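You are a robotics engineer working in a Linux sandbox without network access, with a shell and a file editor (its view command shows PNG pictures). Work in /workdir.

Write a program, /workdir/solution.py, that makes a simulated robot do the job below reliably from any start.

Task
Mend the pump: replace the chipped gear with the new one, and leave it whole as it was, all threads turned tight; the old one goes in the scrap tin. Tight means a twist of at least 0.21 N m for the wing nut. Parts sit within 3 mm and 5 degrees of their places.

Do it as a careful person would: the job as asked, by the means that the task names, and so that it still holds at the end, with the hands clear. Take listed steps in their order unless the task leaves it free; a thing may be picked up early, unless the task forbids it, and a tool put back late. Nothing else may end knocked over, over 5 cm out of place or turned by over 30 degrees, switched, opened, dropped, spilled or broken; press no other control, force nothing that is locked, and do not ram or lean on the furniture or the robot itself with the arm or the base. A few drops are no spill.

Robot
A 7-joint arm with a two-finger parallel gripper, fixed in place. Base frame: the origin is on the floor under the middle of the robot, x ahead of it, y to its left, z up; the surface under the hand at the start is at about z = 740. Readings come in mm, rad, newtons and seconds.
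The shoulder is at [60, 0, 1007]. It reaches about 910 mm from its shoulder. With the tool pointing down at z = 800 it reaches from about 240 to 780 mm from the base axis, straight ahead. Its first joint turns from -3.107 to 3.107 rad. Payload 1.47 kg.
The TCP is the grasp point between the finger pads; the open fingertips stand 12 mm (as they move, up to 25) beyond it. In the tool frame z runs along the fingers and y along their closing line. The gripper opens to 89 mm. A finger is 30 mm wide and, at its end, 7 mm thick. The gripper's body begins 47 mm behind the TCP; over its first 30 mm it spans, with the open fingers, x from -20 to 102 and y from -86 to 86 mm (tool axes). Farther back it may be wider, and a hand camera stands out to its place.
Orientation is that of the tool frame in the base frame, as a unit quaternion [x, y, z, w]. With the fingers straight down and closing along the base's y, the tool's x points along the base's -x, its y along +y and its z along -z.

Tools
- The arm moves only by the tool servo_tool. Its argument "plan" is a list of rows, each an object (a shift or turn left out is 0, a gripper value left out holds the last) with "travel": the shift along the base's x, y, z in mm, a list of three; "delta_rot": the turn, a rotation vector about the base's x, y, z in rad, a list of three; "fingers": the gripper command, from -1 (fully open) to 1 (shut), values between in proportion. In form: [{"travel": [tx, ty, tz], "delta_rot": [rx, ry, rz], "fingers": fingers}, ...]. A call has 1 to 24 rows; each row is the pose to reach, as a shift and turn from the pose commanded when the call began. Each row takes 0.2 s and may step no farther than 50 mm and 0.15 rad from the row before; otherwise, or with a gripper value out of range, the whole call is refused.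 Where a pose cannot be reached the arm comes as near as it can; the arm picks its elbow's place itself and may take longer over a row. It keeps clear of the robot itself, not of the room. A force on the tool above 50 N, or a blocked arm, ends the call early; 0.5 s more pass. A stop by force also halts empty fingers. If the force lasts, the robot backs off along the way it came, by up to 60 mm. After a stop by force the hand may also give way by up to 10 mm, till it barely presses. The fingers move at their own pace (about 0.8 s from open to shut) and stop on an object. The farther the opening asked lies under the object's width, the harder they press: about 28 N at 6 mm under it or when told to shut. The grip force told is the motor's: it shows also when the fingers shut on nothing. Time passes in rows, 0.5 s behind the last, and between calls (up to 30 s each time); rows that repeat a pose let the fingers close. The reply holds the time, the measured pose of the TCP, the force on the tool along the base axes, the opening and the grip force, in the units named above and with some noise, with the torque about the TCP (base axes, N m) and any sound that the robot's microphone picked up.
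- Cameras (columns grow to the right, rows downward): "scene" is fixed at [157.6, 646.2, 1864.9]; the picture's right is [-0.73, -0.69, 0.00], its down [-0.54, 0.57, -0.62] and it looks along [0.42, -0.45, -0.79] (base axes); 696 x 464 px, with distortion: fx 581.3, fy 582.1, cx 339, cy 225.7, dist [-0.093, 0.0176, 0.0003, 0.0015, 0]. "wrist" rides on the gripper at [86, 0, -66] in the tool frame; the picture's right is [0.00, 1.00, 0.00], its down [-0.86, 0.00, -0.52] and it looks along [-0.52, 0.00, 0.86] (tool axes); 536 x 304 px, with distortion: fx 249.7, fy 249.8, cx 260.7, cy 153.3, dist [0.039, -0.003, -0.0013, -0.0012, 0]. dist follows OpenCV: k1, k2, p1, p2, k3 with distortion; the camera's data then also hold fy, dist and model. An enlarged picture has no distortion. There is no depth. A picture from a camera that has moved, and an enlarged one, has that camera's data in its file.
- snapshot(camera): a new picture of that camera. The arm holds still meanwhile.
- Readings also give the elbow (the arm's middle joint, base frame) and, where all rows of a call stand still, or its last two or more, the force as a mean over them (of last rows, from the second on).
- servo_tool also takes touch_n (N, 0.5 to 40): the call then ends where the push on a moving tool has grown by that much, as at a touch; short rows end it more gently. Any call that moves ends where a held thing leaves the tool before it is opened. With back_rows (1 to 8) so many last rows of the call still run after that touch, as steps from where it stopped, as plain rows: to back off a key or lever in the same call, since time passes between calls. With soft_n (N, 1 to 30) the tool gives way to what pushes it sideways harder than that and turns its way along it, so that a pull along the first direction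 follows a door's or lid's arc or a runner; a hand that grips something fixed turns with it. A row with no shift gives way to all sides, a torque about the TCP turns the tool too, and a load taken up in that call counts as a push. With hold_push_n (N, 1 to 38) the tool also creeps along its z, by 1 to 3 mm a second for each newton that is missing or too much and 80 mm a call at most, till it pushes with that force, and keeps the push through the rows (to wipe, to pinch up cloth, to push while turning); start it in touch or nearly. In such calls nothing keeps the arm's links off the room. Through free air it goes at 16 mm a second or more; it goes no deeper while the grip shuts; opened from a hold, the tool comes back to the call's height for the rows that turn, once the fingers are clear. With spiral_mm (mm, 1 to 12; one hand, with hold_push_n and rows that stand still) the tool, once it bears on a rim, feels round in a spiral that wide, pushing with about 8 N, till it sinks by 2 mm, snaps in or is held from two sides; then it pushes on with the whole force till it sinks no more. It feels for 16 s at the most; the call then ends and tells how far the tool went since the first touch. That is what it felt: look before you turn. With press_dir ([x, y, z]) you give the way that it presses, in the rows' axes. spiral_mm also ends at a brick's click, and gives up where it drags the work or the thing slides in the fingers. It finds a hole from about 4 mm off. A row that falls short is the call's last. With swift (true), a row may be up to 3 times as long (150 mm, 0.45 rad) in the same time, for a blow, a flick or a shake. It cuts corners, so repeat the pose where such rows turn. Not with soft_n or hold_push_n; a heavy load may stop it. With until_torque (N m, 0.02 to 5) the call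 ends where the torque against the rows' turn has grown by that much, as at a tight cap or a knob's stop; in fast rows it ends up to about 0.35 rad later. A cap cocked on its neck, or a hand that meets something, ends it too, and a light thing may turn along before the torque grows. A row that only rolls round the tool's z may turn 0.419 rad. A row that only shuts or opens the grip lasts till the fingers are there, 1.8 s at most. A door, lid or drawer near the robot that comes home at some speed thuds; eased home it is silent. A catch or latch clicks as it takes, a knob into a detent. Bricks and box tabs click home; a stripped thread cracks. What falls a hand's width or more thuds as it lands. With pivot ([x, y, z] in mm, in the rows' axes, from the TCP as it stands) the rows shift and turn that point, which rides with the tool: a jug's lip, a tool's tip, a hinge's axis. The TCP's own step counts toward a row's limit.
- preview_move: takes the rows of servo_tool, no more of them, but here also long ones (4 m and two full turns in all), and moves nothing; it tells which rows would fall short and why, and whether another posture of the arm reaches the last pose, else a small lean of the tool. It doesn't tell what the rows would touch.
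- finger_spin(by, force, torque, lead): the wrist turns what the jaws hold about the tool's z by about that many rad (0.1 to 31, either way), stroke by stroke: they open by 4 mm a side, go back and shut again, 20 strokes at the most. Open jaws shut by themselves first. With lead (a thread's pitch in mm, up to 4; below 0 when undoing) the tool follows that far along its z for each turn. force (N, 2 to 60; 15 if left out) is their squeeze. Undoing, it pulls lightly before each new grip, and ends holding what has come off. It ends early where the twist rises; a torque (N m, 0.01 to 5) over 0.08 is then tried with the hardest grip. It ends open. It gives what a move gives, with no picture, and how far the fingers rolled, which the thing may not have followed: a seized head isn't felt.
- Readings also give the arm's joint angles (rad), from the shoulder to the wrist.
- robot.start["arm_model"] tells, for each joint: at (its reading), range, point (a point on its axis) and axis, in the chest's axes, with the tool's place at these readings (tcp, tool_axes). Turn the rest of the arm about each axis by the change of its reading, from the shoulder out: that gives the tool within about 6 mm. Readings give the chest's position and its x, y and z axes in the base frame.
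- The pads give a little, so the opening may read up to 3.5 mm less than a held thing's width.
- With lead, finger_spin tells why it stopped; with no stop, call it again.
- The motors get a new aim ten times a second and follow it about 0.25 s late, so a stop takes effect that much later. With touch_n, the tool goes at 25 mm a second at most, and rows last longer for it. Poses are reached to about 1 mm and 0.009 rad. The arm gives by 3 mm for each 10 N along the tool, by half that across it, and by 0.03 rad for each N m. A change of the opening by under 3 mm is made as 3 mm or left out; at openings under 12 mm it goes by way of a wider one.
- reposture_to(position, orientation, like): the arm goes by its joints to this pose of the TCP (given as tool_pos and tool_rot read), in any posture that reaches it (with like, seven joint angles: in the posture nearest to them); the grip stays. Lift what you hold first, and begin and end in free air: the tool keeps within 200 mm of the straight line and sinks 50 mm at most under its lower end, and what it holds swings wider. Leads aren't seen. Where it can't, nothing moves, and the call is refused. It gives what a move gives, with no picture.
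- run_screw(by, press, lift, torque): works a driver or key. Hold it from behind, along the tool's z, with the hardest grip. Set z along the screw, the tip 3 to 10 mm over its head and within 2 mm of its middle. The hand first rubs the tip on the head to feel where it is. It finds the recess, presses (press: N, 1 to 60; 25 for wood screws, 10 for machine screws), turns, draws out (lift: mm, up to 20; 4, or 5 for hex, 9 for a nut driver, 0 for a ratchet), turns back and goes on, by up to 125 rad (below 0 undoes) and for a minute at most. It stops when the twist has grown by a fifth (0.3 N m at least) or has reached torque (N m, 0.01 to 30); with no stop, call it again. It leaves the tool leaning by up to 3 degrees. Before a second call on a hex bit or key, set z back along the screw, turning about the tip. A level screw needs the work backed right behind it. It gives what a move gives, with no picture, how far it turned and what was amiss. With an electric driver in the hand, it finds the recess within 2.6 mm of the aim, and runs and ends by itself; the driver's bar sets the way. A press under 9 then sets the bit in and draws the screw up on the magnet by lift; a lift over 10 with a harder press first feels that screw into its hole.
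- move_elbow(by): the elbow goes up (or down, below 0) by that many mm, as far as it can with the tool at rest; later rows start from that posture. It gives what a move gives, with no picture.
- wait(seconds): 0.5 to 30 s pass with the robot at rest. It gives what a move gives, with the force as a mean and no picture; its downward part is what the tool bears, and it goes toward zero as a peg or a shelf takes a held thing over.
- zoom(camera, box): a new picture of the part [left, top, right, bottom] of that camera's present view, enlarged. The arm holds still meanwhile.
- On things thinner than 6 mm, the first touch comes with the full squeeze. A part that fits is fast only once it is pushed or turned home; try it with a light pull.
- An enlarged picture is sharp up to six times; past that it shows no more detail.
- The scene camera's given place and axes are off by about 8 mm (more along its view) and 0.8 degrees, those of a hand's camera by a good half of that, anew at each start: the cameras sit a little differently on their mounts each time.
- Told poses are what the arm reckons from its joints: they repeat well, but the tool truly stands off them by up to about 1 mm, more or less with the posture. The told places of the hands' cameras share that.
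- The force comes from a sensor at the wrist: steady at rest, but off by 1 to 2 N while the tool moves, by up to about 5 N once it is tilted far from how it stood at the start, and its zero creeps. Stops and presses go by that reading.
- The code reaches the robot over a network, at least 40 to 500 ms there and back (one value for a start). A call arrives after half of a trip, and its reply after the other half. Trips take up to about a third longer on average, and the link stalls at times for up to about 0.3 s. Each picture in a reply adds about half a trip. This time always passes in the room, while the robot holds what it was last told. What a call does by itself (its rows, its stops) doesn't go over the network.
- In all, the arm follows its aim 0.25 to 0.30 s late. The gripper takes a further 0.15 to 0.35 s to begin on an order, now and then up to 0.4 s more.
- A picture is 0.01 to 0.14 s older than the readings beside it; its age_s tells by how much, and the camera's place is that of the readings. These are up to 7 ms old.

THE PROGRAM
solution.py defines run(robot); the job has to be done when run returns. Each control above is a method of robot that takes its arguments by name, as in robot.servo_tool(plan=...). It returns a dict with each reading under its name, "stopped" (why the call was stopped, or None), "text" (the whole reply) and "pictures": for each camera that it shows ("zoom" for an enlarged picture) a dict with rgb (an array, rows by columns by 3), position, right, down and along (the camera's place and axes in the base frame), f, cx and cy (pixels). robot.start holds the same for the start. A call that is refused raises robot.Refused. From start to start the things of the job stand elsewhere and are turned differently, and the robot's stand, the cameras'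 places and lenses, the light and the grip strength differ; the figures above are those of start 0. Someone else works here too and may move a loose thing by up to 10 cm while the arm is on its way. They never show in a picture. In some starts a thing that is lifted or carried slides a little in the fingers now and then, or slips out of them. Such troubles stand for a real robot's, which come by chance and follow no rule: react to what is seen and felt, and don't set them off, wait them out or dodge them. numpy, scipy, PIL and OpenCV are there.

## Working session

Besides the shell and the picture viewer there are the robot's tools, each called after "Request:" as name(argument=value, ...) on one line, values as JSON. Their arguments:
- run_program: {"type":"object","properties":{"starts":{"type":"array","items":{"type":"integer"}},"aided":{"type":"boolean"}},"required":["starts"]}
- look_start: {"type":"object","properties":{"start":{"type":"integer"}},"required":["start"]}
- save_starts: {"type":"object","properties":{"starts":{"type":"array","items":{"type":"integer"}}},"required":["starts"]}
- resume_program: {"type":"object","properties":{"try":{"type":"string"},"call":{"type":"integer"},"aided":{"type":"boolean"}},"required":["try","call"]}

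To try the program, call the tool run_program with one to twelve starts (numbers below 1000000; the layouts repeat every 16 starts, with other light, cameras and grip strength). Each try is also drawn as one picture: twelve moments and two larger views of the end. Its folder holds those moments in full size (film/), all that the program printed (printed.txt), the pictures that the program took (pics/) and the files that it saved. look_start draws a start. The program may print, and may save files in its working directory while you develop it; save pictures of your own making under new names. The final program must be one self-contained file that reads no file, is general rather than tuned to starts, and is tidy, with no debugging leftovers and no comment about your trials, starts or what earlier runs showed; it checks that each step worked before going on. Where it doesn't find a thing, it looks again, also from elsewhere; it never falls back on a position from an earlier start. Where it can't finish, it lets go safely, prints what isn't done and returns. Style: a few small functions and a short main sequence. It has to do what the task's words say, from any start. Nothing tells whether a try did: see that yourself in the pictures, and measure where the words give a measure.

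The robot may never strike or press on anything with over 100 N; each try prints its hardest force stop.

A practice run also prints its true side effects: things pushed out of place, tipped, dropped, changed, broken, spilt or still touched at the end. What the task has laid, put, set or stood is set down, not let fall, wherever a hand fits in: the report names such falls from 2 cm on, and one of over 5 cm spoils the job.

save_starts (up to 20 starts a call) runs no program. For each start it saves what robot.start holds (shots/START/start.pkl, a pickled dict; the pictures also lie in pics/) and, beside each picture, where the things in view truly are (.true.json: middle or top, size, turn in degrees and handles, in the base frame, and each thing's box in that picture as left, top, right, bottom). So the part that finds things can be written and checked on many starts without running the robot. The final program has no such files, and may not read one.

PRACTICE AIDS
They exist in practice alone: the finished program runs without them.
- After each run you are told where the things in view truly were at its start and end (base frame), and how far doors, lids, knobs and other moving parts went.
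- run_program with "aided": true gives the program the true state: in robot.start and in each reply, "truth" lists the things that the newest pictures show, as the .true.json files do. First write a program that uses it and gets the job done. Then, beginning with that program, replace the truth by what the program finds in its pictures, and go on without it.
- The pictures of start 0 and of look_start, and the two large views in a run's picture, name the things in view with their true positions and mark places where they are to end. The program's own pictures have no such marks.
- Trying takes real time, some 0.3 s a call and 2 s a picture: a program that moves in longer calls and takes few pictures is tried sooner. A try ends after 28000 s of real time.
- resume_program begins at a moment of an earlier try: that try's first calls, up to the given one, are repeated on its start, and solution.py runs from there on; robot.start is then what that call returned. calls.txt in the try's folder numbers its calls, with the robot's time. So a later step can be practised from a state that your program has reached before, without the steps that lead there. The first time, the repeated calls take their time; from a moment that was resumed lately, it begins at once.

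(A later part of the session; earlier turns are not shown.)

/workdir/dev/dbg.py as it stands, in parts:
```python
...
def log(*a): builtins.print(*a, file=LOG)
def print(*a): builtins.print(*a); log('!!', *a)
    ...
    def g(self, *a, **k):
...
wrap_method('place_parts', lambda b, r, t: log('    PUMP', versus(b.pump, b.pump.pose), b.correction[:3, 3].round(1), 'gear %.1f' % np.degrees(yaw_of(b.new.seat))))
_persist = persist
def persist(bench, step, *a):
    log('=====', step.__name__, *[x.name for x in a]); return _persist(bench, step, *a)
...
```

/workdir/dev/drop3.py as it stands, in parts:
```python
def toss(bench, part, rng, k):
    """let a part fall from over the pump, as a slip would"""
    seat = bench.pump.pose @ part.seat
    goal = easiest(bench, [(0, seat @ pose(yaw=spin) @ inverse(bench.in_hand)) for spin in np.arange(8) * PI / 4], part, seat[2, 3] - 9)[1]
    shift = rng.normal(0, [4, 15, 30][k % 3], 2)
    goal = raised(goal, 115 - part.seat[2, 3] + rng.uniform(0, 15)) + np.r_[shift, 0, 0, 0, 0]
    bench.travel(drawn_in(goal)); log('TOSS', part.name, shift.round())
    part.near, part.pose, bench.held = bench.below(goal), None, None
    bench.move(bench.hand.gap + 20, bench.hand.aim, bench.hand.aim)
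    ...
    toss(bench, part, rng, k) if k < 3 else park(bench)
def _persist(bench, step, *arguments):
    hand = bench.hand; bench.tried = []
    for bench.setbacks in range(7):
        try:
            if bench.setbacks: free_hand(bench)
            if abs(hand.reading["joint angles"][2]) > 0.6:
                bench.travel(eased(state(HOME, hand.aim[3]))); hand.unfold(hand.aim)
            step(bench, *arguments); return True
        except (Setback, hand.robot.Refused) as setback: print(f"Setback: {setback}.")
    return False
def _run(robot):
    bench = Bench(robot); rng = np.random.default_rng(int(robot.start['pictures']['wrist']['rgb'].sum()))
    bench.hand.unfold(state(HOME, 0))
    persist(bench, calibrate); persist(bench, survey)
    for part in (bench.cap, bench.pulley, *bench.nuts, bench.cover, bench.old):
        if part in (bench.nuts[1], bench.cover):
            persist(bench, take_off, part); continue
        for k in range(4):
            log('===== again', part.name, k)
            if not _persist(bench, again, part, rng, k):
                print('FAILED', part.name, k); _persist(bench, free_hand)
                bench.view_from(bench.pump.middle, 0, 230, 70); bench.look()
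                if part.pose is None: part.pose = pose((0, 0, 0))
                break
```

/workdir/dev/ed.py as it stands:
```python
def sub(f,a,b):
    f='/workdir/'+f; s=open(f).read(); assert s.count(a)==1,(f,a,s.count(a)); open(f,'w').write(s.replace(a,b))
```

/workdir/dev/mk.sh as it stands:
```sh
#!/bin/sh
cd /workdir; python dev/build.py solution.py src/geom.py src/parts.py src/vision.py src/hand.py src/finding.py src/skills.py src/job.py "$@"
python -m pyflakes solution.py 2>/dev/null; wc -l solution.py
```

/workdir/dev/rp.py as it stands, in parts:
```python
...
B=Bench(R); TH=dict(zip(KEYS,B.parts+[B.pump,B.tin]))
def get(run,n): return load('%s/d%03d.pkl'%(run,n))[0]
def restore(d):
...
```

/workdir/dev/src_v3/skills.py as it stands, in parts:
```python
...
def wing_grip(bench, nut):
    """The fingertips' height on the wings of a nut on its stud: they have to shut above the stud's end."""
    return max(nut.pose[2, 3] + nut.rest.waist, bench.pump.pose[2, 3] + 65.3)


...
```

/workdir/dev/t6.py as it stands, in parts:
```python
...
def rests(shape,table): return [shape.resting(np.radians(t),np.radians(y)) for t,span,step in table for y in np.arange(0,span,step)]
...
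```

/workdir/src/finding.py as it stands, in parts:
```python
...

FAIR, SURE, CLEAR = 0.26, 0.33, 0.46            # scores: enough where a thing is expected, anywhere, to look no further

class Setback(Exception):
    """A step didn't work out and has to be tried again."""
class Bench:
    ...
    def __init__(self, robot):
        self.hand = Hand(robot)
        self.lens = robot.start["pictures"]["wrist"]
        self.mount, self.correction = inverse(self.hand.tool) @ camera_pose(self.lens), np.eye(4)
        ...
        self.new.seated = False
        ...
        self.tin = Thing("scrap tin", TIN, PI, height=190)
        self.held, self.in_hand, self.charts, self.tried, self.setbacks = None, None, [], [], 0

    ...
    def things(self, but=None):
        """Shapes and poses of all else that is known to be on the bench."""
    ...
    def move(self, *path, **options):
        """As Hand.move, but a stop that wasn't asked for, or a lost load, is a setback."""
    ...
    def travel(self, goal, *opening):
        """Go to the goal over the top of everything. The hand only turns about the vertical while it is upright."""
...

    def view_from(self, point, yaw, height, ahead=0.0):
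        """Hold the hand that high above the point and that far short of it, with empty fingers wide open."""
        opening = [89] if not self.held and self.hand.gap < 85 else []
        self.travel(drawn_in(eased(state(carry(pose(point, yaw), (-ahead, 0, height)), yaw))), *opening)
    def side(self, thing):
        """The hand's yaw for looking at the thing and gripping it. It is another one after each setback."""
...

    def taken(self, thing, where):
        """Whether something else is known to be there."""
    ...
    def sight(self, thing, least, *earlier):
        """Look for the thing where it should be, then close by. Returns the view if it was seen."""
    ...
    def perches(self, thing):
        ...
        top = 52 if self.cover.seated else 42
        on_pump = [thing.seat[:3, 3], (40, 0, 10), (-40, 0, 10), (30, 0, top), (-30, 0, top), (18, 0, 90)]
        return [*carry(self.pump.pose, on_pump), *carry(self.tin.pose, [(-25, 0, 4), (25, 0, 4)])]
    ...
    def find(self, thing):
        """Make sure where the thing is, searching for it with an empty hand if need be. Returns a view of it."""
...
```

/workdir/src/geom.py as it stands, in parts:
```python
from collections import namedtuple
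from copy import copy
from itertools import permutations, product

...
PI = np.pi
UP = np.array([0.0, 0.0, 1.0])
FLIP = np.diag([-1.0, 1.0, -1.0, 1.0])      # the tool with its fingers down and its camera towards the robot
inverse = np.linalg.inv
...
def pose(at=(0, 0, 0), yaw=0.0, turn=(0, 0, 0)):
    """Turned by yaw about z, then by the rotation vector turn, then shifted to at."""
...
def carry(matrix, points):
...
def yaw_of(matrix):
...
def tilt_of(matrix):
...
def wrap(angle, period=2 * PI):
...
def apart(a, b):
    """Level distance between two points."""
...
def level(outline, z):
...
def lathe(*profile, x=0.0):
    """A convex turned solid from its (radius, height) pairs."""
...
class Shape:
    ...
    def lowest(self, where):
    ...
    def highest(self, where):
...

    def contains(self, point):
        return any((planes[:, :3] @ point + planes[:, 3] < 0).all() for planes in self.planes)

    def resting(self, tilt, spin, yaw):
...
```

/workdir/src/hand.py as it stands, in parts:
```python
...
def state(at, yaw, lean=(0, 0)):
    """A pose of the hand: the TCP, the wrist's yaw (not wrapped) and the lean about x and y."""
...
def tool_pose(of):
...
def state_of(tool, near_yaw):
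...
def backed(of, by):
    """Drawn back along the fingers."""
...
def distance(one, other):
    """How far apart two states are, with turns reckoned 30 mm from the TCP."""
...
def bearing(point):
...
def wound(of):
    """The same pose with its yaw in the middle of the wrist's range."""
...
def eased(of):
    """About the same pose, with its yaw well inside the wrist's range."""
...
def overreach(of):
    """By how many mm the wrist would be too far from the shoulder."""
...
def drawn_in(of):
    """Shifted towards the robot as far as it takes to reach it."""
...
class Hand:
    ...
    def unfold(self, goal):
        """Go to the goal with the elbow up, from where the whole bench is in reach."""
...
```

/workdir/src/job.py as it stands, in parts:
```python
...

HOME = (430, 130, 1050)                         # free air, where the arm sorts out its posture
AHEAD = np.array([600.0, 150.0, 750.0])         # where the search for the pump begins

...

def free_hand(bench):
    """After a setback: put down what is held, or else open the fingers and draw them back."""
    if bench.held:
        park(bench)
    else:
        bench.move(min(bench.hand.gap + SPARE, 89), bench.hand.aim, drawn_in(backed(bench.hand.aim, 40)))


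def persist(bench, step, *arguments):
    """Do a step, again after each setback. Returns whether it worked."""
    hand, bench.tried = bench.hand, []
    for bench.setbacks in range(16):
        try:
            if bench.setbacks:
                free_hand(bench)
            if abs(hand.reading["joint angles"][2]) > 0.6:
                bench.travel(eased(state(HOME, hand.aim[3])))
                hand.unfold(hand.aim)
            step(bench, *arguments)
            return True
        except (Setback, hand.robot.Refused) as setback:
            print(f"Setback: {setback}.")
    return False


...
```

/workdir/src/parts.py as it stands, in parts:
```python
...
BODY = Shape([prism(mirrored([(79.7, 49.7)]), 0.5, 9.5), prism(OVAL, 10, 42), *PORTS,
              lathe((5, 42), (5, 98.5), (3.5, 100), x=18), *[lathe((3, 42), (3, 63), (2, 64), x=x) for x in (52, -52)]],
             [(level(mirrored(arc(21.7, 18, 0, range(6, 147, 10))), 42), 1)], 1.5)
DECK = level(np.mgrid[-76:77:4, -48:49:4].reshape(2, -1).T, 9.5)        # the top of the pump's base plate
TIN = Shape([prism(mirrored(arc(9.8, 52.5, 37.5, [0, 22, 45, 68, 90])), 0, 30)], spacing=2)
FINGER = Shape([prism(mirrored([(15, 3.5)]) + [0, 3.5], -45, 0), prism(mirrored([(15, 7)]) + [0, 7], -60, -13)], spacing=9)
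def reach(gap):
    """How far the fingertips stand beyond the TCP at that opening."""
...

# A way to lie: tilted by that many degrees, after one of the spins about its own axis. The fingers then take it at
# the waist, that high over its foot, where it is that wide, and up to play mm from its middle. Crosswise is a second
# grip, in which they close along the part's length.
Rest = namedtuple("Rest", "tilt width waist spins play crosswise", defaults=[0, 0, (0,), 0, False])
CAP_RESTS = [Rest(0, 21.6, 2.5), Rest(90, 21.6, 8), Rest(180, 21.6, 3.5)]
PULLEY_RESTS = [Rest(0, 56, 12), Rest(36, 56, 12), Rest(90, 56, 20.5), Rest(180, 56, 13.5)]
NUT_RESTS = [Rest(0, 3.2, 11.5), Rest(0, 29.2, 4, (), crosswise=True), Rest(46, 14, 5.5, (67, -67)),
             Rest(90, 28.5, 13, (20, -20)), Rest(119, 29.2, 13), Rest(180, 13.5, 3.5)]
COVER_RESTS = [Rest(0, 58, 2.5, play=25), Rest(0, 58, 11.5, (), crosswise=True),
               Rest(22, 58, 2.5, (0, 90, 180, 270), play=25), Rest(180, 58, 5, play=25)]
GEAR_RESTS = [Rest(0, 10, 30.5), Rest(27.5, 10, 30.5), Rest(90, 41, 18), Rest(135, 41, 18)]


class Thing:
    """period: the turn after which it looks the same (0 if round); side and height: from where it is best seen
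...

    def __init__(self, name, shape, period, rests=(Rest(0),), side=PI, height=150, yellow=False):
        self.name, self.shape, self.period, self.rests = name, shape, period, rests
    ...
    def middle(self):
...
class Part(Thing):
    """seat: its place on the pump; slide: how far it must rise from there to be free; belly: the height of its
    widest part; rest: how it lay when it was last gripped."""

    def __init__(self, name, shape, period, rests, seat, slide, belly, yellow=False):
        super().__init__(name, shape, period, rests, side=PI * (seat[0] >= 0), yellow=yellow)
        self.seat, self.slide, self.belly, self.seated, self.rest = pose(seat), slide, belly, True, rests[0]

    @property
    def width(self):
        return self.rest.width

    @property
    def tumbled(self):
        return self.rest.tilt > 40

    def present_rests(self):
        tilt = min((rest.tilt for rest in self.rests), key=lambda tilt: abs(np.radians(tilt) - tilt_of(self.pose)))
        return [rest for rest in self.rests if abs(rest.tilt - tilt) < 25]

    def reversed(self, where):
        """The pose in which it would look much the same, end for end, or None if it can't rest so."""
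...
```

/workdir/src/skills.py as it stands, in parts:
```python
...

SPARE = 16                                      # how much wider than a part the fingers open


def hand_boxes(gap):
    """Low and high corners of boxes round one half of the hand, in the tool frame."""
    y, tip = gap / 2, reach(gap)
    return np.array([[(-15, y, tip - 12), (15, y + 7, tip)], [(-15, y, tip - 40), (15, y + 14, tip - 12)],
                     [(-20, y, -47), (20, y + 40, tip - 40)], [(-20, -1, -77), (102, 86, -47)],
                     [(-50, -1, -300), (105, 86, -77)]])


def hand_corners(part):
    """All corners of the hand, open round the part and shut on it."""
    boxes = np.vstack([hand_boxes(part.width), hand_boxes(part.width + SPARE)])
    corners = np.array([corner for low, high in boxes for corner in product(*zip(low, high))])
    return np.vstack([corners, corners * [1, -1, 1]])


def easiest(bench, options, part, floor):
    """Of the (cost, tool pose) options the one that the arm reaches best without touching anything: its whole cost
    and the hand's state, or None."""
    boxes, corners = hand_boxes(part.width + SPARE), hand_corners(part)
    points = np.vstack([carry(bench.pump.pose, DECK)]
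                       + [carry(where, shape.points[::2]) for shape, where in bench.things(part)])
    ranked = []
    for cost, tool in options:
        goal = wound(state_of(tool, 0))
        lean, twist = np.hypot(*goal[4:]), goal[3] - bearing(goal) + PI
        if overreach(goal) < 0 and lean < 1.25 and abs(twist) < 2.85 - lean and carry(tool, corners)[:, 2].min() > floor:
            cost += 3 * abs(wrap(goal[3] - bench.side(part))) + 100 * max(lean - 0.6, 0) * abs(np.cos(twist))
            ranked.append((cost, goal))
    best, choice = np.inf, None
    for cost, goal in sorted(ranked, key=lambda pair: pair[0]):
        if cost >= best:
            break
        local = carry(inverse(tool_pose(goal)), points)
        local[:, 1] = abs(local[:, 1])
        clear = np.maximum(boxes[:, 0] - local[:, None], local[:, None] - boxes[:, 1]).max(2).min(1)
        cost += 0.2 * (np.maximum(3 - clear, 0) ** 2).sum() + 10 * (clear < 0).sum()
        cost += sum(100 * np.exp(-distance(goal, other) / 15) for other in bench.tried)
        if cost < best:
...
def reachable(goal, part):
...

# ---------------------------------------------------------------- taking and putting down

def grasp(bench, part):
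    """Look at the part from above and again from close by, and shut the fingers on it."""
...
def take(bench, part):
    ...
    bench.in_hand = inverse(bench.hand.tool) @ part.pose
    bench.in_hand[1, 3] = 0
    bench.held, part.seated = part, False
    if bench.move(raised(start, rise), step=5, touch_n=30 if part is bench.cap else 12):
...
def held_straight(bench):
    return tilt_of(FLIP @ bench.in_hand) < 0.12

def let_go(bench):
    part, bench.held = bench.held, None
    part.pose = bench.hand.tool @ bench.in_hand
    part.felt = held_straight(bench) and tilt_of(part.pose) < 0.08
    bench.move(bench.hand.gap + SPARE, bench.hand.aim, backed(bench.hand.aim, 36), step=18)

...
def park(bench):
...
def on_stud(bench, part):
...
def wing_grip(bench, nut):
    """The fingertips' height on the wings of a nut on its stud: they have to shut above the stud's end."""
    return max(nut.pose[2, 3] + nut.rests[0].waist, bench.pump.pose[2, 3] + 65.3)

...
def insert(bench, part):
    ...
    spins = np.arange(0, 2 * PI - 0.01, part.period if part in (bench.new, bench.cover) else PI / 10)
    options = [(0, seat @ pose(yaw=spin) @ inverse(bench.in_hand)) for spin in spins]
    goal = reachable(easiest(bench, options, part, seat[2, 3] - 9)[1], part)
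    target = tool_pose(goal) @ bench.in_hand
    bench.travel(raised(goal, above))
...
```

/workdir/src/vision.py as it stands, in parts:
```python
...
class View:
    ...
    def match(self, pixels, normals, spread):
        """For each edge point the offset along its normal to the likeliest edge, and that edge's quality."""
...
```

```bash
cd /workdir; export PYTHONDONTWRITEBYTECODE=1; cp -r src dev/src_v4; cat > dev/t9.py <<'EOF'
from ed import sub
def cut(f,a,b,new):
    f='/workdir/'+f; s=open(f).read(); i=s.index(a); j=s.index(b,i) if b else len(s); open(f,'w').write(s[:i]+new+s[j:])
sub('src/geom.py', '''from copy import copy
''', '''from contextlib import suppress
from copy import copy
''')
sub('src/geom.py', '''    def contains(self, point):
        return any((planes[:, :3] @ point + planes[:, 3] < 0).all() for planes in self.planes)
''', '''    def contains(self, points):
        return np.any([(points @ planes[:, :3].T + planes[:, 3] < 0).all(-1) for planes in self.planes], axis=0)
''')
sub('src/parts.py', '''DECK = level(np.mgrid[-76:77:4, -48:49:4].reshape(2, -1).T, 9.5)        # the top of the pump's base plate
''', '')
cut('src/parts.py', '# A way to lie', 'class Thing', '''# A way to lie: tilted by that many degrees, after one of the spins about its own axis. The fingers then take it at
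# the waist, that high over its foot, where it is that wide, and next set it down as nearly as they can at the tilt via.
Rest = namedtuple("Rest", "tilt width waist spins via", defaults=[(0,), 0])
CAP_RESTS = [Rest(0, 21.6, 2.5), Rest(90, 21.6, 8), Rest(180, 21.6, 3.5)]
PULLEY_RESTS = [Rest(0, 56, 12), Rest(36, 56, 12), Rest(90, 56, 20.5), Rest(180, 56, 13.5)]
NUT_RESTS = [Rest(0, 3.2, 11.5), Rest(46, 14, 5.5, (67, -67)), Rest(90, 28.5, 13, (20, -20)),
             Rest(119, 29.2, 13, via=88), Rest(180, 13.5, 3.5)]
COVER_RESTS = [Rest(0, 58, 2.5), Rest(22, 58, 2.5, (0, 90, 180, 270)), Rest(180, 58, 5)]
GEAR_RESTS = [Rest(0, 10, 30.5), Rest(27.5, 10, 30.5), Rest(90, 41, 18), Rest(135, 41, 18)]


''')
sub('src/parts.py', 'rests=(Rest(0),)', 'rests=(Rest(0, 0, 0),)')
cut('src/parts.py', '''    """seat: its place''', '    def reversed', '''    """seat: its place on the pump; slide: how far it must rise from there to be free; belly: the height of its
    widest part; width: that of the last grip on it; rough: whether that grip was only to fetch it."""

    def __init__(self, name, shape, period, rests, seat, slide, belly, yellow=False):
        super().__init__(name, shape, period, rests, side=PI * (seat[0] >= 0), yellow=yellow)
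        self.seat, self.slide, self.belly = pose(seat), slide, belly
        self.seated, self.width, self.rough = True, None, False

    @property
    def rest(self):
        return min(self.rests, key=lambda rest: abs(np.radians(rest.tilt) - tilt_of(self.pose)))

    @property
    def tumbled(self):
        return self.rest.tilt > 40

''')
sub('src/finding.py', '''        self.held, self.in_hand, self.charts, self.tried, self.setbacks = None, None, [], [], 0''',
'''        self.held, self.in_hand, self.charts = None, None, []
        self.setbacks, self.tried, self.bumps = 0, [], []       # of the present step: grips tried, obstacles felt''')
sub('src/finding.py', '''    def view_from(self, point, yaw, height, ahead=0.0):
        """Hold the hand that high above the point and that far short of it, with empty fingers wide open."""
''', '''    def unwind(self):
        """Bring the elbow back up, in free air, if it has wandered far to one side."""
        if abs(self.hand.reading["joint angles"][2]) > 0.6 and not self.held:
            home = eased(state(HOME, self.hand.aim[3]))
            with suppress(Setback):
                self.travel(home)
            self.hand.unfold(home)

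    def view_from(self, point, yaw, height, ahead=0.0):
        """Hold the hand that high above the point and that far short of it, with empty fingers wide open."""
        self.unwind()
''')
sub('src/finding.py', '''FAIR, SURE''', '''HOME = (430, 130, 1050)                         # free air, where the arm sorts out its posture
FAIR, SURE''')
sub('src/job.py', '''HOME = (430, 130, 1050)                         # free air, where the arm sorts out its posture
''', '')
sub('src/finding.py', '''(40, 0, 10), (-40, 0, 10), (30, 0, top), (-30, 0, top), (18, 0, 90)]''', '''(40, 0, 10), (-40, 0, 10), (-18, 0, 25), (30, 0, top), (-30, 0, top), (18, 0, 90)]''')
cut('src/job.py', 'def free_hand', 'def run', '''def free_hand(bench):
    """After a setback: put down what is held, or else open the fingers and draw them back."""
    hand = bench.hand
    if bench.held:
        park(bench)
    else:
        hand.move(min(hand.gap + SPARE, 89), hand.aim, drawn_in(backed(hand.aim, 40)))


def persist(bench, step, *arguments):
    """Do a step, again after each setback. Returns whether it worked."""
    bench.tried, bench.bumps = [], []
    for bench.setbacks in range(16):
        try:
            if bench.setbacks:
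                free_hand(bench)
            step(bench, *arguments)
            return True
        except (Setback, bench.hand.robot.Refused) as setback:
            print(f"Setback: {setback}.")
    return False


''')
cut('src/skills.py', 'SPARE = 16', '# ---------------------------------------------------------------- taking', '''SPARE = 16                                      # how much wider than a part the fingers open
ROUGH = 100                                     # what it costs to fetch a part first and grip it anew

Plan = namedtuple("Plan", "cost goal width")


def hand_boxes(gap):
    """Low and high corners of boxes round one half of the hand, in the tool frame."""
    y, tip = gap / 2, reach(gap)
    return np.array([[(-15, y, tip - 12), (15, y + 7, tip)], [(-15, y, tip - 40), (15, y + 14, tip - 12)],
                     [(-20, y, -47), (20, y + 40, tip - 40)], [(-20, -1, -77), (102, 86, -47)],
                     [(-50, -1, -300), (105, 86, -77)]])


def hand_corners(width):
    """All corners of the hand, open round a part of that width and shut on it."""
    boxes = np.vstack([hand_boxes(width), hand_boxes(width + SPARE)])
    corners = np.array([corner for low, high in boxes for corner in product(*zip(low, high))])
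    return np.vstack([corners, corners * [1, -1, 1]])


def strain(bench, part, goal):
    """What it costs the arm to get there. A state that was tried before costs more."""
    lean, twist = np.hypot(*goal[4:]), goal[3] - bearing(goal) + PI
    if overreach(goal) > 0 or lean > 1.25 or abs(twist) > 2.85 - lean:
        return np.inf
    return (3 * abs(wrap(goal[3] - bench.side(part))) + 100 * max(lean - 0.6, 0) * abs(np.cos(twist))
            + 10 * max(overreach(backed(goal, 45)) - 10, 0)
            + sum(100 * np.exp(-distance(goal, other) / 15) for other in bench.tried))


def crowding(bench, tool, width, obstacles, floor):
    """What it costs for the hand to come so near to the obstacles' points, the pump and the floor."""
    boxes, corners = hand_boxes(width + SPARE), carry(tool, hand_corners(width))
    if corners[:, 2].min() < floor:
        return np.inf
    local = carry(inverse(tool), obstacles)
    local[:, 1] = abs(local[:, 1])
    clear = np.maximum(boxes[:, 0] - local[:, None], local[:, None] - boxes[:, 1]).max(2).min(1)
    return (0.2 * (np.maximum(3 - clear, 0) ** 2).sum() + 10 * (clear < 0).sum()
            + 40 * BODY.contains(carry(inverse(bench.pump.pose), corners)).sum())


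def easiest(bench, part, options, floor):
    """Of the (cost, tool pose, width) options the one that the arm reaches best without touching anything."""
    obstacles = np.vstack([carry(where, shape.points[::2]) for shape, where in bench.things(part)] + bench.bumps)
    best = Plan(np.inf, None, None)
    for cost, tool, width in sorted(options, key=lambda option: option[0]):
        if cost >= best.cost:
            break
        goal = wound(state_of(tool, 0))
        cost += strain(bench, part, goal)
        if cost < best.cost:
            cost += crowding(bench, tool, width, obstacles, floor)
        if cost < best.cost:
            best = Plan(cost, goal, width)
    return best


def goal_of(plan, part):
    if plan.goal is None:
        raise Setback(f"the hand can't get there with the {part.name}")
    return plan.goal


def grips_from_top(bench, part):
    """Along the axis of a part that stands. Far out the hand has to lean, which it can do about its closing line."""
    tips, width, pitches = part.rest.waist, part.rest.width, (0, -0.25, 0.25, -0.5, 0.5)
    if on_stud(bench, part):
        tips, pitches = wing_grip(bench, part) - part.pose[2, 3], [0]
    for spin, pitch in product((0, PI) if part.period > 1 else np.arange(20) * PI / 10, pitches):
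        yield 60 * abs(pitch), (part.pose @ pose(UP * (tips + 7 * abs(pitch)), spin) @ pose(turn=(0, pitch, 0))
                                @ pose((-8 * np.sign(pitch), 0, reach(width))) @ FLIP), width


def grips_from_side(bench, part):
    """Across the axis of a tumbled part, leaning towards its top, so that the hand can then stand it up."""
    rest, axis, waist = part.rest, part.pose[:3, 2], carry(part.pose, UP * part.rest.waist)
    line = part.pose[:3, 0] if rest.tilt == 180 else axis
    spins = np.arange(12) * PI / 6 if rest.tilt == 180 and not part.period else (0, PI)
    pitches = np.arange(-1.0 if part is bench.cover else -0.5, 0.3, 0.25)
    for spin, pitch, aside, depth in product(spins, pitches, (6, 2), range(3, 9)):
        tool = (pose(waist, np.arctan2(line[1], line[0]) + spin) @ pose(turn=(0, pitch, 0)) @ FLIP
                @ pose((aside, 0, depth - reach(rest.width))))
        gain = tilt_of(part.pose) - np.arctan2(axis @ tool[:3, 0], -axis @ tool[:3, 2]) % (2 * PI)
        yield 400 * abs(axis @ tool[:3, 1]) - (90 if rest.tilt > 90 else 30) * gain - 1.5 * depth - aside, tool, rest.width


def rough_grips(part):
    """From any side, on whatever of the part gets between the pads, best where they meet it face to face."""
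    points, line = carry(part.pose, part.shape.points), part.pose[:3, 0 if part.period > 1 else 2]
    for spin, pitch, aside in product(np.arange(24) * PI / 12, np.arange(-3, 4) * 0.3, (0, -10, 10)):
        frame = (pose(part.middle, np.arctan2(line[1], line[0]) + spin) @ pose(turn=(0, pitch, 0)) @ FLIP
                 @ pose((aside, 0, 0)))
        local = carry(inverse(frame), points)
        local = local[abs(local[:, 0]) < 15]
        for tip in local[:, 2].min() + np.array([6, 9, 12, 16, 22, 30]):
            caught = local[local[:, 2] < tip]
            low, high = caught[:, 1].min(), caught[:, 1].max()
            ends = np.array([caught[abs(caught[:, 1] - y) < 0.7].mean(0) for y in (low, high)])
            margin, width = min(tip - ends[:, 2].max(), 15 - abs(ends[:, 0]).max()), high - low
            if 2 < width < 89 - SPARE:
                cost = 20 * max(5 - margin, 0) + 150 * np.hypot(*(ends[0] - ends[1])[::2]) / width + 40 * abs(pitch)
                yield ROUGH + cost + abs(aside), frame @ pose((0, (low + high) / 2, tip - reach(width))), width


def plan_grip(bench, part):
    """Settle how to grip the part where it is, and return the hand's state for that."""
    floor = part.shape.lowest(part.pose)
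    plan = proper = easiest(bench, part, (grips_from_side if part.tumbled else grips_from_top)(bench, part), floor)
    if proper.cost > ROUGH and not part.seated and not on_stud(bench, part):
        plan = min(proper, easiest(bench, part, rough_grips(part), floor), key=lambda plan: plan.cost)
    bench.tried.append(goal_of(plan, part))
    part.width, part.rough = plan.width, plan is not proper
    return plan.goal


def plan_rest(bench, spots, righting):
    """The hand's state for setting the held part on one of the spots; with righting, as upright as it goes."""
    part, held, options = bench.held, FLIP @ bench.in_hand, []
    corners, upright = hand_corners(part.width), -np.arctan2(held[0, 2], held[2, 2])
    for pitch in np.arange(-12, 13) / 10 + wrap(upright, 0.1):
        tool = pose(turn=(0, pitch, 0)) @ FLIP
        lying = tool @ bench.in_hand
        drop = max(part.shape.lowest(lying) + 0.5 - carry(tool, corners)[:, 2].min(), 0)
        tool[:3, 3] = np.r_[-part.shape.middle(lying)[:2], drop - part.shape.lowest(lying)]
        cost = 80 * abs(tilt_of(lying) - np.radians(part.rest.via)) * righting + 20 * abs(pitch) + 3 * drop
        options += [(cost + 0.1 * apart(spot, spots[0]), pose(spot, yaw + yaw_of(bench.pump.pose)) @ tool, part.width)
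                    for spot, yaw in product(spots, np.arange(12) * PI / 6) if drop < 12]
    return goal_of(easiest(bench, part, options, spots[0][2]), part)


''')
cut('src/skills.py', 'def grasp', 'def take', '''def feel_obstacle(bench):
    """Press a little on what has stopped a fingertip, tell from the torque where that is, and draw back."""
    hand, before = bench.hand, bench.hand.reading
    hand.move(backed(hand.aim, -3), settle=2)
    force, torque = (np.subtract(hand.reading[key], before[key]) for key in ("ft_force", "wrist_torque"))
    if force @ force > 10:
        x, y, _ = np.cross(force, 1000 * torque) @ hand.tool[:3, :3] / (force @ force)
        bench.bumps.append(carry(hand.tool, (x, y, reach(hand.gap))) + lathe((3, 0), (7, 0), (5, -4)))
    hand.move(backed(hand.aim, 20))


def grasp(bench, part):
    """Look at the part from above and again from close by, and shut the fingers on it."""
    far = bench.find(part)
    goal, before = plan_grip(bench, part), part.pose
    clear = max(part.shape.highest(part.pose) - backed(goal, -reach(part.width))[2] + 10, 24)
    bench.travel(drawn_in(backed(goal, clear + 45)), part.width + SPARE)
    bench.move(backed(goal, clear + 10))
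    seen = bench.sight(part, FAIR, far)
    change, shift = part.pose @ inverse(before), part.middle - part.shape.middle(before)
    if not seen or np.linalg.norm(shift) > 12 or Rotation.from_matrix(change[:3, :3]).magnitude() > 0.35:
        raise Setback(f"the {part.name} has moved")
    goal = goal + np.r_[shift, 0, 0, 0] if part.tumbled or part.rough else state_of(change @ tool_pose(goal), goal[3])
    bench.move(backed(goal, clear))
    if bench.move(goal, step=5, settle=1, touch_n=5) and np.linalg.norm((bench.hand.now - goal)[:3]) > 3:
        feel_obstacle(bench)
        raise Setback(f"something is in the way at the {part.name}")
    bench.move(0)
    if abs(bench.hand.gap - part.width) > (0.4 * part.width if part.rough else 2.5):
        raise Setback(f"the fingers missed the {part.name}")


''')
sub('src/skills.py', '''    bench.in_hand[1, 3] = 0
''', '''    if not part.rough:
        bench.in_hand[1, 3] = 0                 # the fingers have centred it
''')
sub('src/skills.py', '''    return tilt_of(FLIP @ bench.in_hand) < 0.12''', '''    return not bench.held.rough and tilt_of(FLIP @ bench.in_hand) < 0.12''')
sub('src/skills.py', '''    part, bench.held = bench.held, None
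    part.pose = bench.hand.tool @ bench.in_hand
    part.felt = held_straight(bench) and tilt_of(part.pose) < 0.08
''', '''    part = bench.held
    part.pose = bench.hand.tool @ bench.in_hand
    part.felt, bench.held = held_straight(bench) and tilt_of(part.pose) < 0.08, None
''')
sub('src/skills.py', '''    options = [(0, seat @ pose(yaw=spin) @ inverse(bench.in_hand)) for spin in spins]
    goal = reachable(easiest(bench, options, part, seat[2, 3] - 9)[1], part)
''', '''    options = [(0, seat @ pose(yaw=spin) @ inverse(bench.in_hand), part.width) for spin in spins]
    goal = goal_of(easiest(bench, part, options, seat[2, 3] - 9), part)
''')
sub('src/skills.py', 'nut.rests[0].waist', 'nut.rest.waist')
s=open('/workdir/dev/drop3.py').read()
i=s.index('def _persist'); j=s.index('def _run')
s=s[:i]+'''def _persist(bench, step, *arguments):
    bench.tried, bench.bumps = [], []
    for bench.setbacks in range(8):
        try:
            if bench.setbacks: free_hand(bench)
            step(bench, *arguments); return True
        except (Setback, bench.hand.robot.Refused) as setback: print(f"Setback: {setback}.")
    return False
'''+s[j:]
s=s.replace('''easiest(bench, [(0, seat @ pose(yaw=spin) @ inverse(bench.in_hand)) for spin in np.arange(8) * PI / 4], part, seat[2, 3] - 9)[1]''','''easiest(bench, part, [(0, seat @ pose(yaw=spin) @ inverse(bench.in_hand), part.width) for spin in np.arange(0, 6, PI if part is bench.cover else PI / 4)], seat[2, 3] - 9).goal''')
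open('/workdir/dev/drop3.py','w').write(s)
sub('dev/dbg.py', '_persist = persist\n', '''_plan_grip = plan_grip
def plan_grip(bench, part):
    t = time.process_time(); g = _plan_grip(bench, part); h = inverse(part.pose) @ tool_pose(g)
    log('    GRIP', 'rough' if part.rough else 'proper', 'w %.1f' % part.width, 'tip', carry(h, UP * reach(part.width)).round(), 'line', h[:3, 1].round(1), 'lean %.0f' % np.degrees(np.hypot(*g[4:])), '%.1fs' % (time.process_time() - t)); return g
_feel = feel_obstacle
def feel_obstacle(bench):
    n = len(bench.bumps); _feel(bench); log('    BUMP', [carry(inverse(bench.hand.tool), b.mean(0)).round() for b in bench.bumps[n:]])
_persist = persist
''')
EOF
cd dev && python t9.py; ./mk.sh dev/dbg.py dev/drop3.py; cat > t9.py <<'EOF'
from rp import *
import re, glob, skills as S
KEY={'shaft cap':'cap','pulley':'pulley','wing nut':'nut0','chipped gear':'old','cover':'cover','new gear':'new'}
for f in sorted(glob.glob('/workdir/runs/02[345]_*/log.txt')):
    run=f.split('/')[-2]; L=open(f).read().split('\n'); z=None; ref=None
    for i,l in enumerate(L):
        m=re.match(r'#\d+ zoom d(\d+)',l)
        if m: z=int(m.group(1))
        m=re.match(r'!! FAILED (.*?) ?\d',l)
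        if m:
            th=TH[KEY.get(m.group(1),'cover')]; d=get(run,z); restore(d)
            if th.pose is None: continue
            B.tried=[]; B.held=None; t=time.process_time(); s=''
            for k in range(2):
              try: g=S.plan_grip(B,th); h=inverse(th.pose)@tool_pose(g); s+=' | %s w%.0f tip %s line %s lean %.0f'%('rough' if th.rough else 'prop',th.width,carry(h,UP*reach(th.width)).round(),h[:3,1].round(1),np.degrees(np.hypot(*g[4:])))
              except Setback as e: s+=' | none'
            print(run[:3],run[-3:],th.name[-5:],th.middle.round(),'tilt %.0f'%np.degrees(tilt_of(th.pose)),s,'%.1fs'%(time.process_time()-t))
EOF
python t9.py
```

```text
1488 solution.py
023 100 cover [665. 273. 761.] tilt 179  | rough w63 tip [26.  2. -8.] line [-0.5 -0.9  0. ] lean 52 | rough w64 tip [25.  1. -3.] line [ 0.5  0.9 -0. ] lean 34 2.9s
023 101 cover [512. 148. 769.] tilt 11  | prop w58 tip [-7.  0. 10.] line [0. 1. 0.] lean 33 | rough w58 tip [ 0.  1. 15.] line [-1.  0. -0.] lean 17 0.9s
023 102 cover [608. 256. 761.] tilt 177  | rough w58 tip [23.  2. -5.] line [0.3 1.  0. ] lean 34 | rough w59 tip [-23.   2.  -4.] line [-0.3  1.   0. ] lean 34 3.0s
023 t87 cover [611. 217. 776.] tilt 39  | rough w58 tip [ 0. -0. 12.] line [-1.  0. -0.] lean 34 | rough w47 tip [15. -7.  3.] line [ 0.3 -0.8 -0.6] lean 34 0.5s
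023 t98 cover [504. 293. 760.] tilt 177  | rough w58 tip [-22.   0.  -4.] line [0. 1. 0.] lean 34 | rough w64 tip [25.  2. -2.] line [0.5 0.9 0. ] lean 34 2.8s
023 t99 cover [502. 143. 760.] tilt 0  | rough w58 tip [ 0.  0. 11.] line [-1. -0.  0.] lean 0 | rough w21 tip [ 0.  0. 11.] line [ 0. -1.  0.] lean 0 0.6s
024 102 cover [761. 252. 761.] tilt 178  | rough w47 tip [-42.  -6.  -8.] line [-0.5  0.9 -0. ] lean 52 | rough w52 tip [-40.  -4.  -6.] line [-0.5  0.9 -0. ] lean 52 1.5s
024 103 cover [766. 257. 761.] tilt 178  | rough w48 tip [-40.  -3.  -9.] line [-0.3  1.  -0. ] lean 52 | rough w48 tip [-40.  -3.  -9.] line [-0.3  1.  -0. ] lean 52 1.7s
024 t87 cover [762. 232. 776.] tilt 37  | rough w32 tip [-3. 17. 10.] line [-0.  -0.8  0.6] lean 17 | rough w56 tip [ 1.  1. 23.] line [-1.  0.  0.] lean 17 0.5s
024 t99 cover [584. 180. 765.] tilt 0  | rough w58 tip [27.  1. 18.] line [ 0.3  1.  -0. ] lean 52 | rough w58 tip [-12.   0.  20.] line [-0. -1.  0.] lean 52 10.1s
025 104 ulley [749. 353. 770.] tilt 33  | rough w56 tip [ 0.  0. 14.] line [-1.  0.  0.] lean 17 | rough w56 tip [-0. -8. 21.] line [-1.  0.  0.] lean 17 0.5s
025 104 g nut [506. 343. 746.] tilt 90  | prop w28 tip [ 2. -6. 19.] line [-1.  -0.3 -0. ] lean 0 | prop w28 tip [ 1. -2. 16.] line [-1.  -0.3 -0. ] lean 14 0.1s
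025 104  gear [639. 260. 797.] tilt 80  | rough w39 tip [-2.  5. 22.] line [-0.9  0.1 -0.5] lean 0 | rough w39 tip [-2.  5. 22.] line [ 0.9 -0.1  0.5] lean 0 1.5s
025 106 t cap [648. 223. 756.] tilt 0  | rough w22 tip [10. -2.  7.] line [-0.2 -1.   0. ] lean 0 | prop w22 tip [0. 0. 2.] line [ 0.6 -0.8  0. ] lean 0 3.9s
025 106 ulley [786. 213. 764.] tilt 31  | rough w56 tip [-0.  0. 14.] line [-0. -1.  0.] lean 17 | rough w58 tip [ 7. -4. 20.] line [0.5 0.9 0.3] lean 17 0.5s
025 106 g nut [845. 316. 760.] tilt 175  | rough w13 tip [ 1. -0. 10.] line [ 0.3  1.  -0. ] lean 34 | rough w13 tip [ 1.  0. 10.] line [-0.  1. -0.] lean 34 0.6s
025 107 g nut [545. 380. 757.] tilt 89  | prop w28 tip [-1. -5.  7.] line [ 1.  -0.3 -0. ] lean 0 | rough w26 tip [-10.  -3.   3.] line [ 0.7 -0.2 -0.7] lean 0 1.5s
025 108 t cap [796. 370. 758.] tilt 89  | rough w26 tip [ 1.  7. -4.] line [-0.1  0.9  0.5] lean 34 | rough w22 tip [-2. -0. 10.] line [-0.1  1.   0. ] lean 52 0.9s
025 108 g nut [545. 164. 757.] tilt 119  | prop w29 tip [ 0.  0. 20.] line [-1.  0.  0.] lean 0 | prop w29 tip [-0. -2. 16.] line [-1.  0.  0.] lean 0 0.1s
025 108  gear [640. 311. 797.] tilt 84  | rough w39 tip [-3.  6. 12.] line [ 0.9  0.1 -0.5] lean 0 | rough w39 tip [-3.  6. 12.] line [-0.9 -0.1  0.5] lean 0 1.2s
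025 109 t cap [879. 336. 762.] tilt 91  | rough w22 tip [-0. -2. 11.] line [-0.8 -0.2 -0.5] lean 52 | rough w23 tip [-2. -3.  9.] line [-0.7 -0.1 -0.7] lean 52 1.1s
025 109 ulley [814. 159. 769.] tilt 34  | rough w36 tip [-11.   4.  14.] line [-0.2  0.8 -0.5] lean 17 | rough w58 tip [-3. -6. 22.] line [-0.8  0.5 -0.3] lean 17 0.7s
025 109 g nut [781. 183. 771.] tilt 120  | rough w15 tip [-6.  2. -0.] line [ 0.5 -0.5 -0.7] lean 17 | rough w14 tip [-7.  3.  1.] line [ 0.3 -0.5 -0.8] lean 17 3.0s
025 109  gear [740. 111. 795.] tilt 79  | rough w39 tip [-3.  5. 21.] line [-0.9  0.1 -0.5] lean 0 | rough w39 tip [-3.  5. 21.] line [ 0.9 -0.1  0.5] lean 0 1.5s
```

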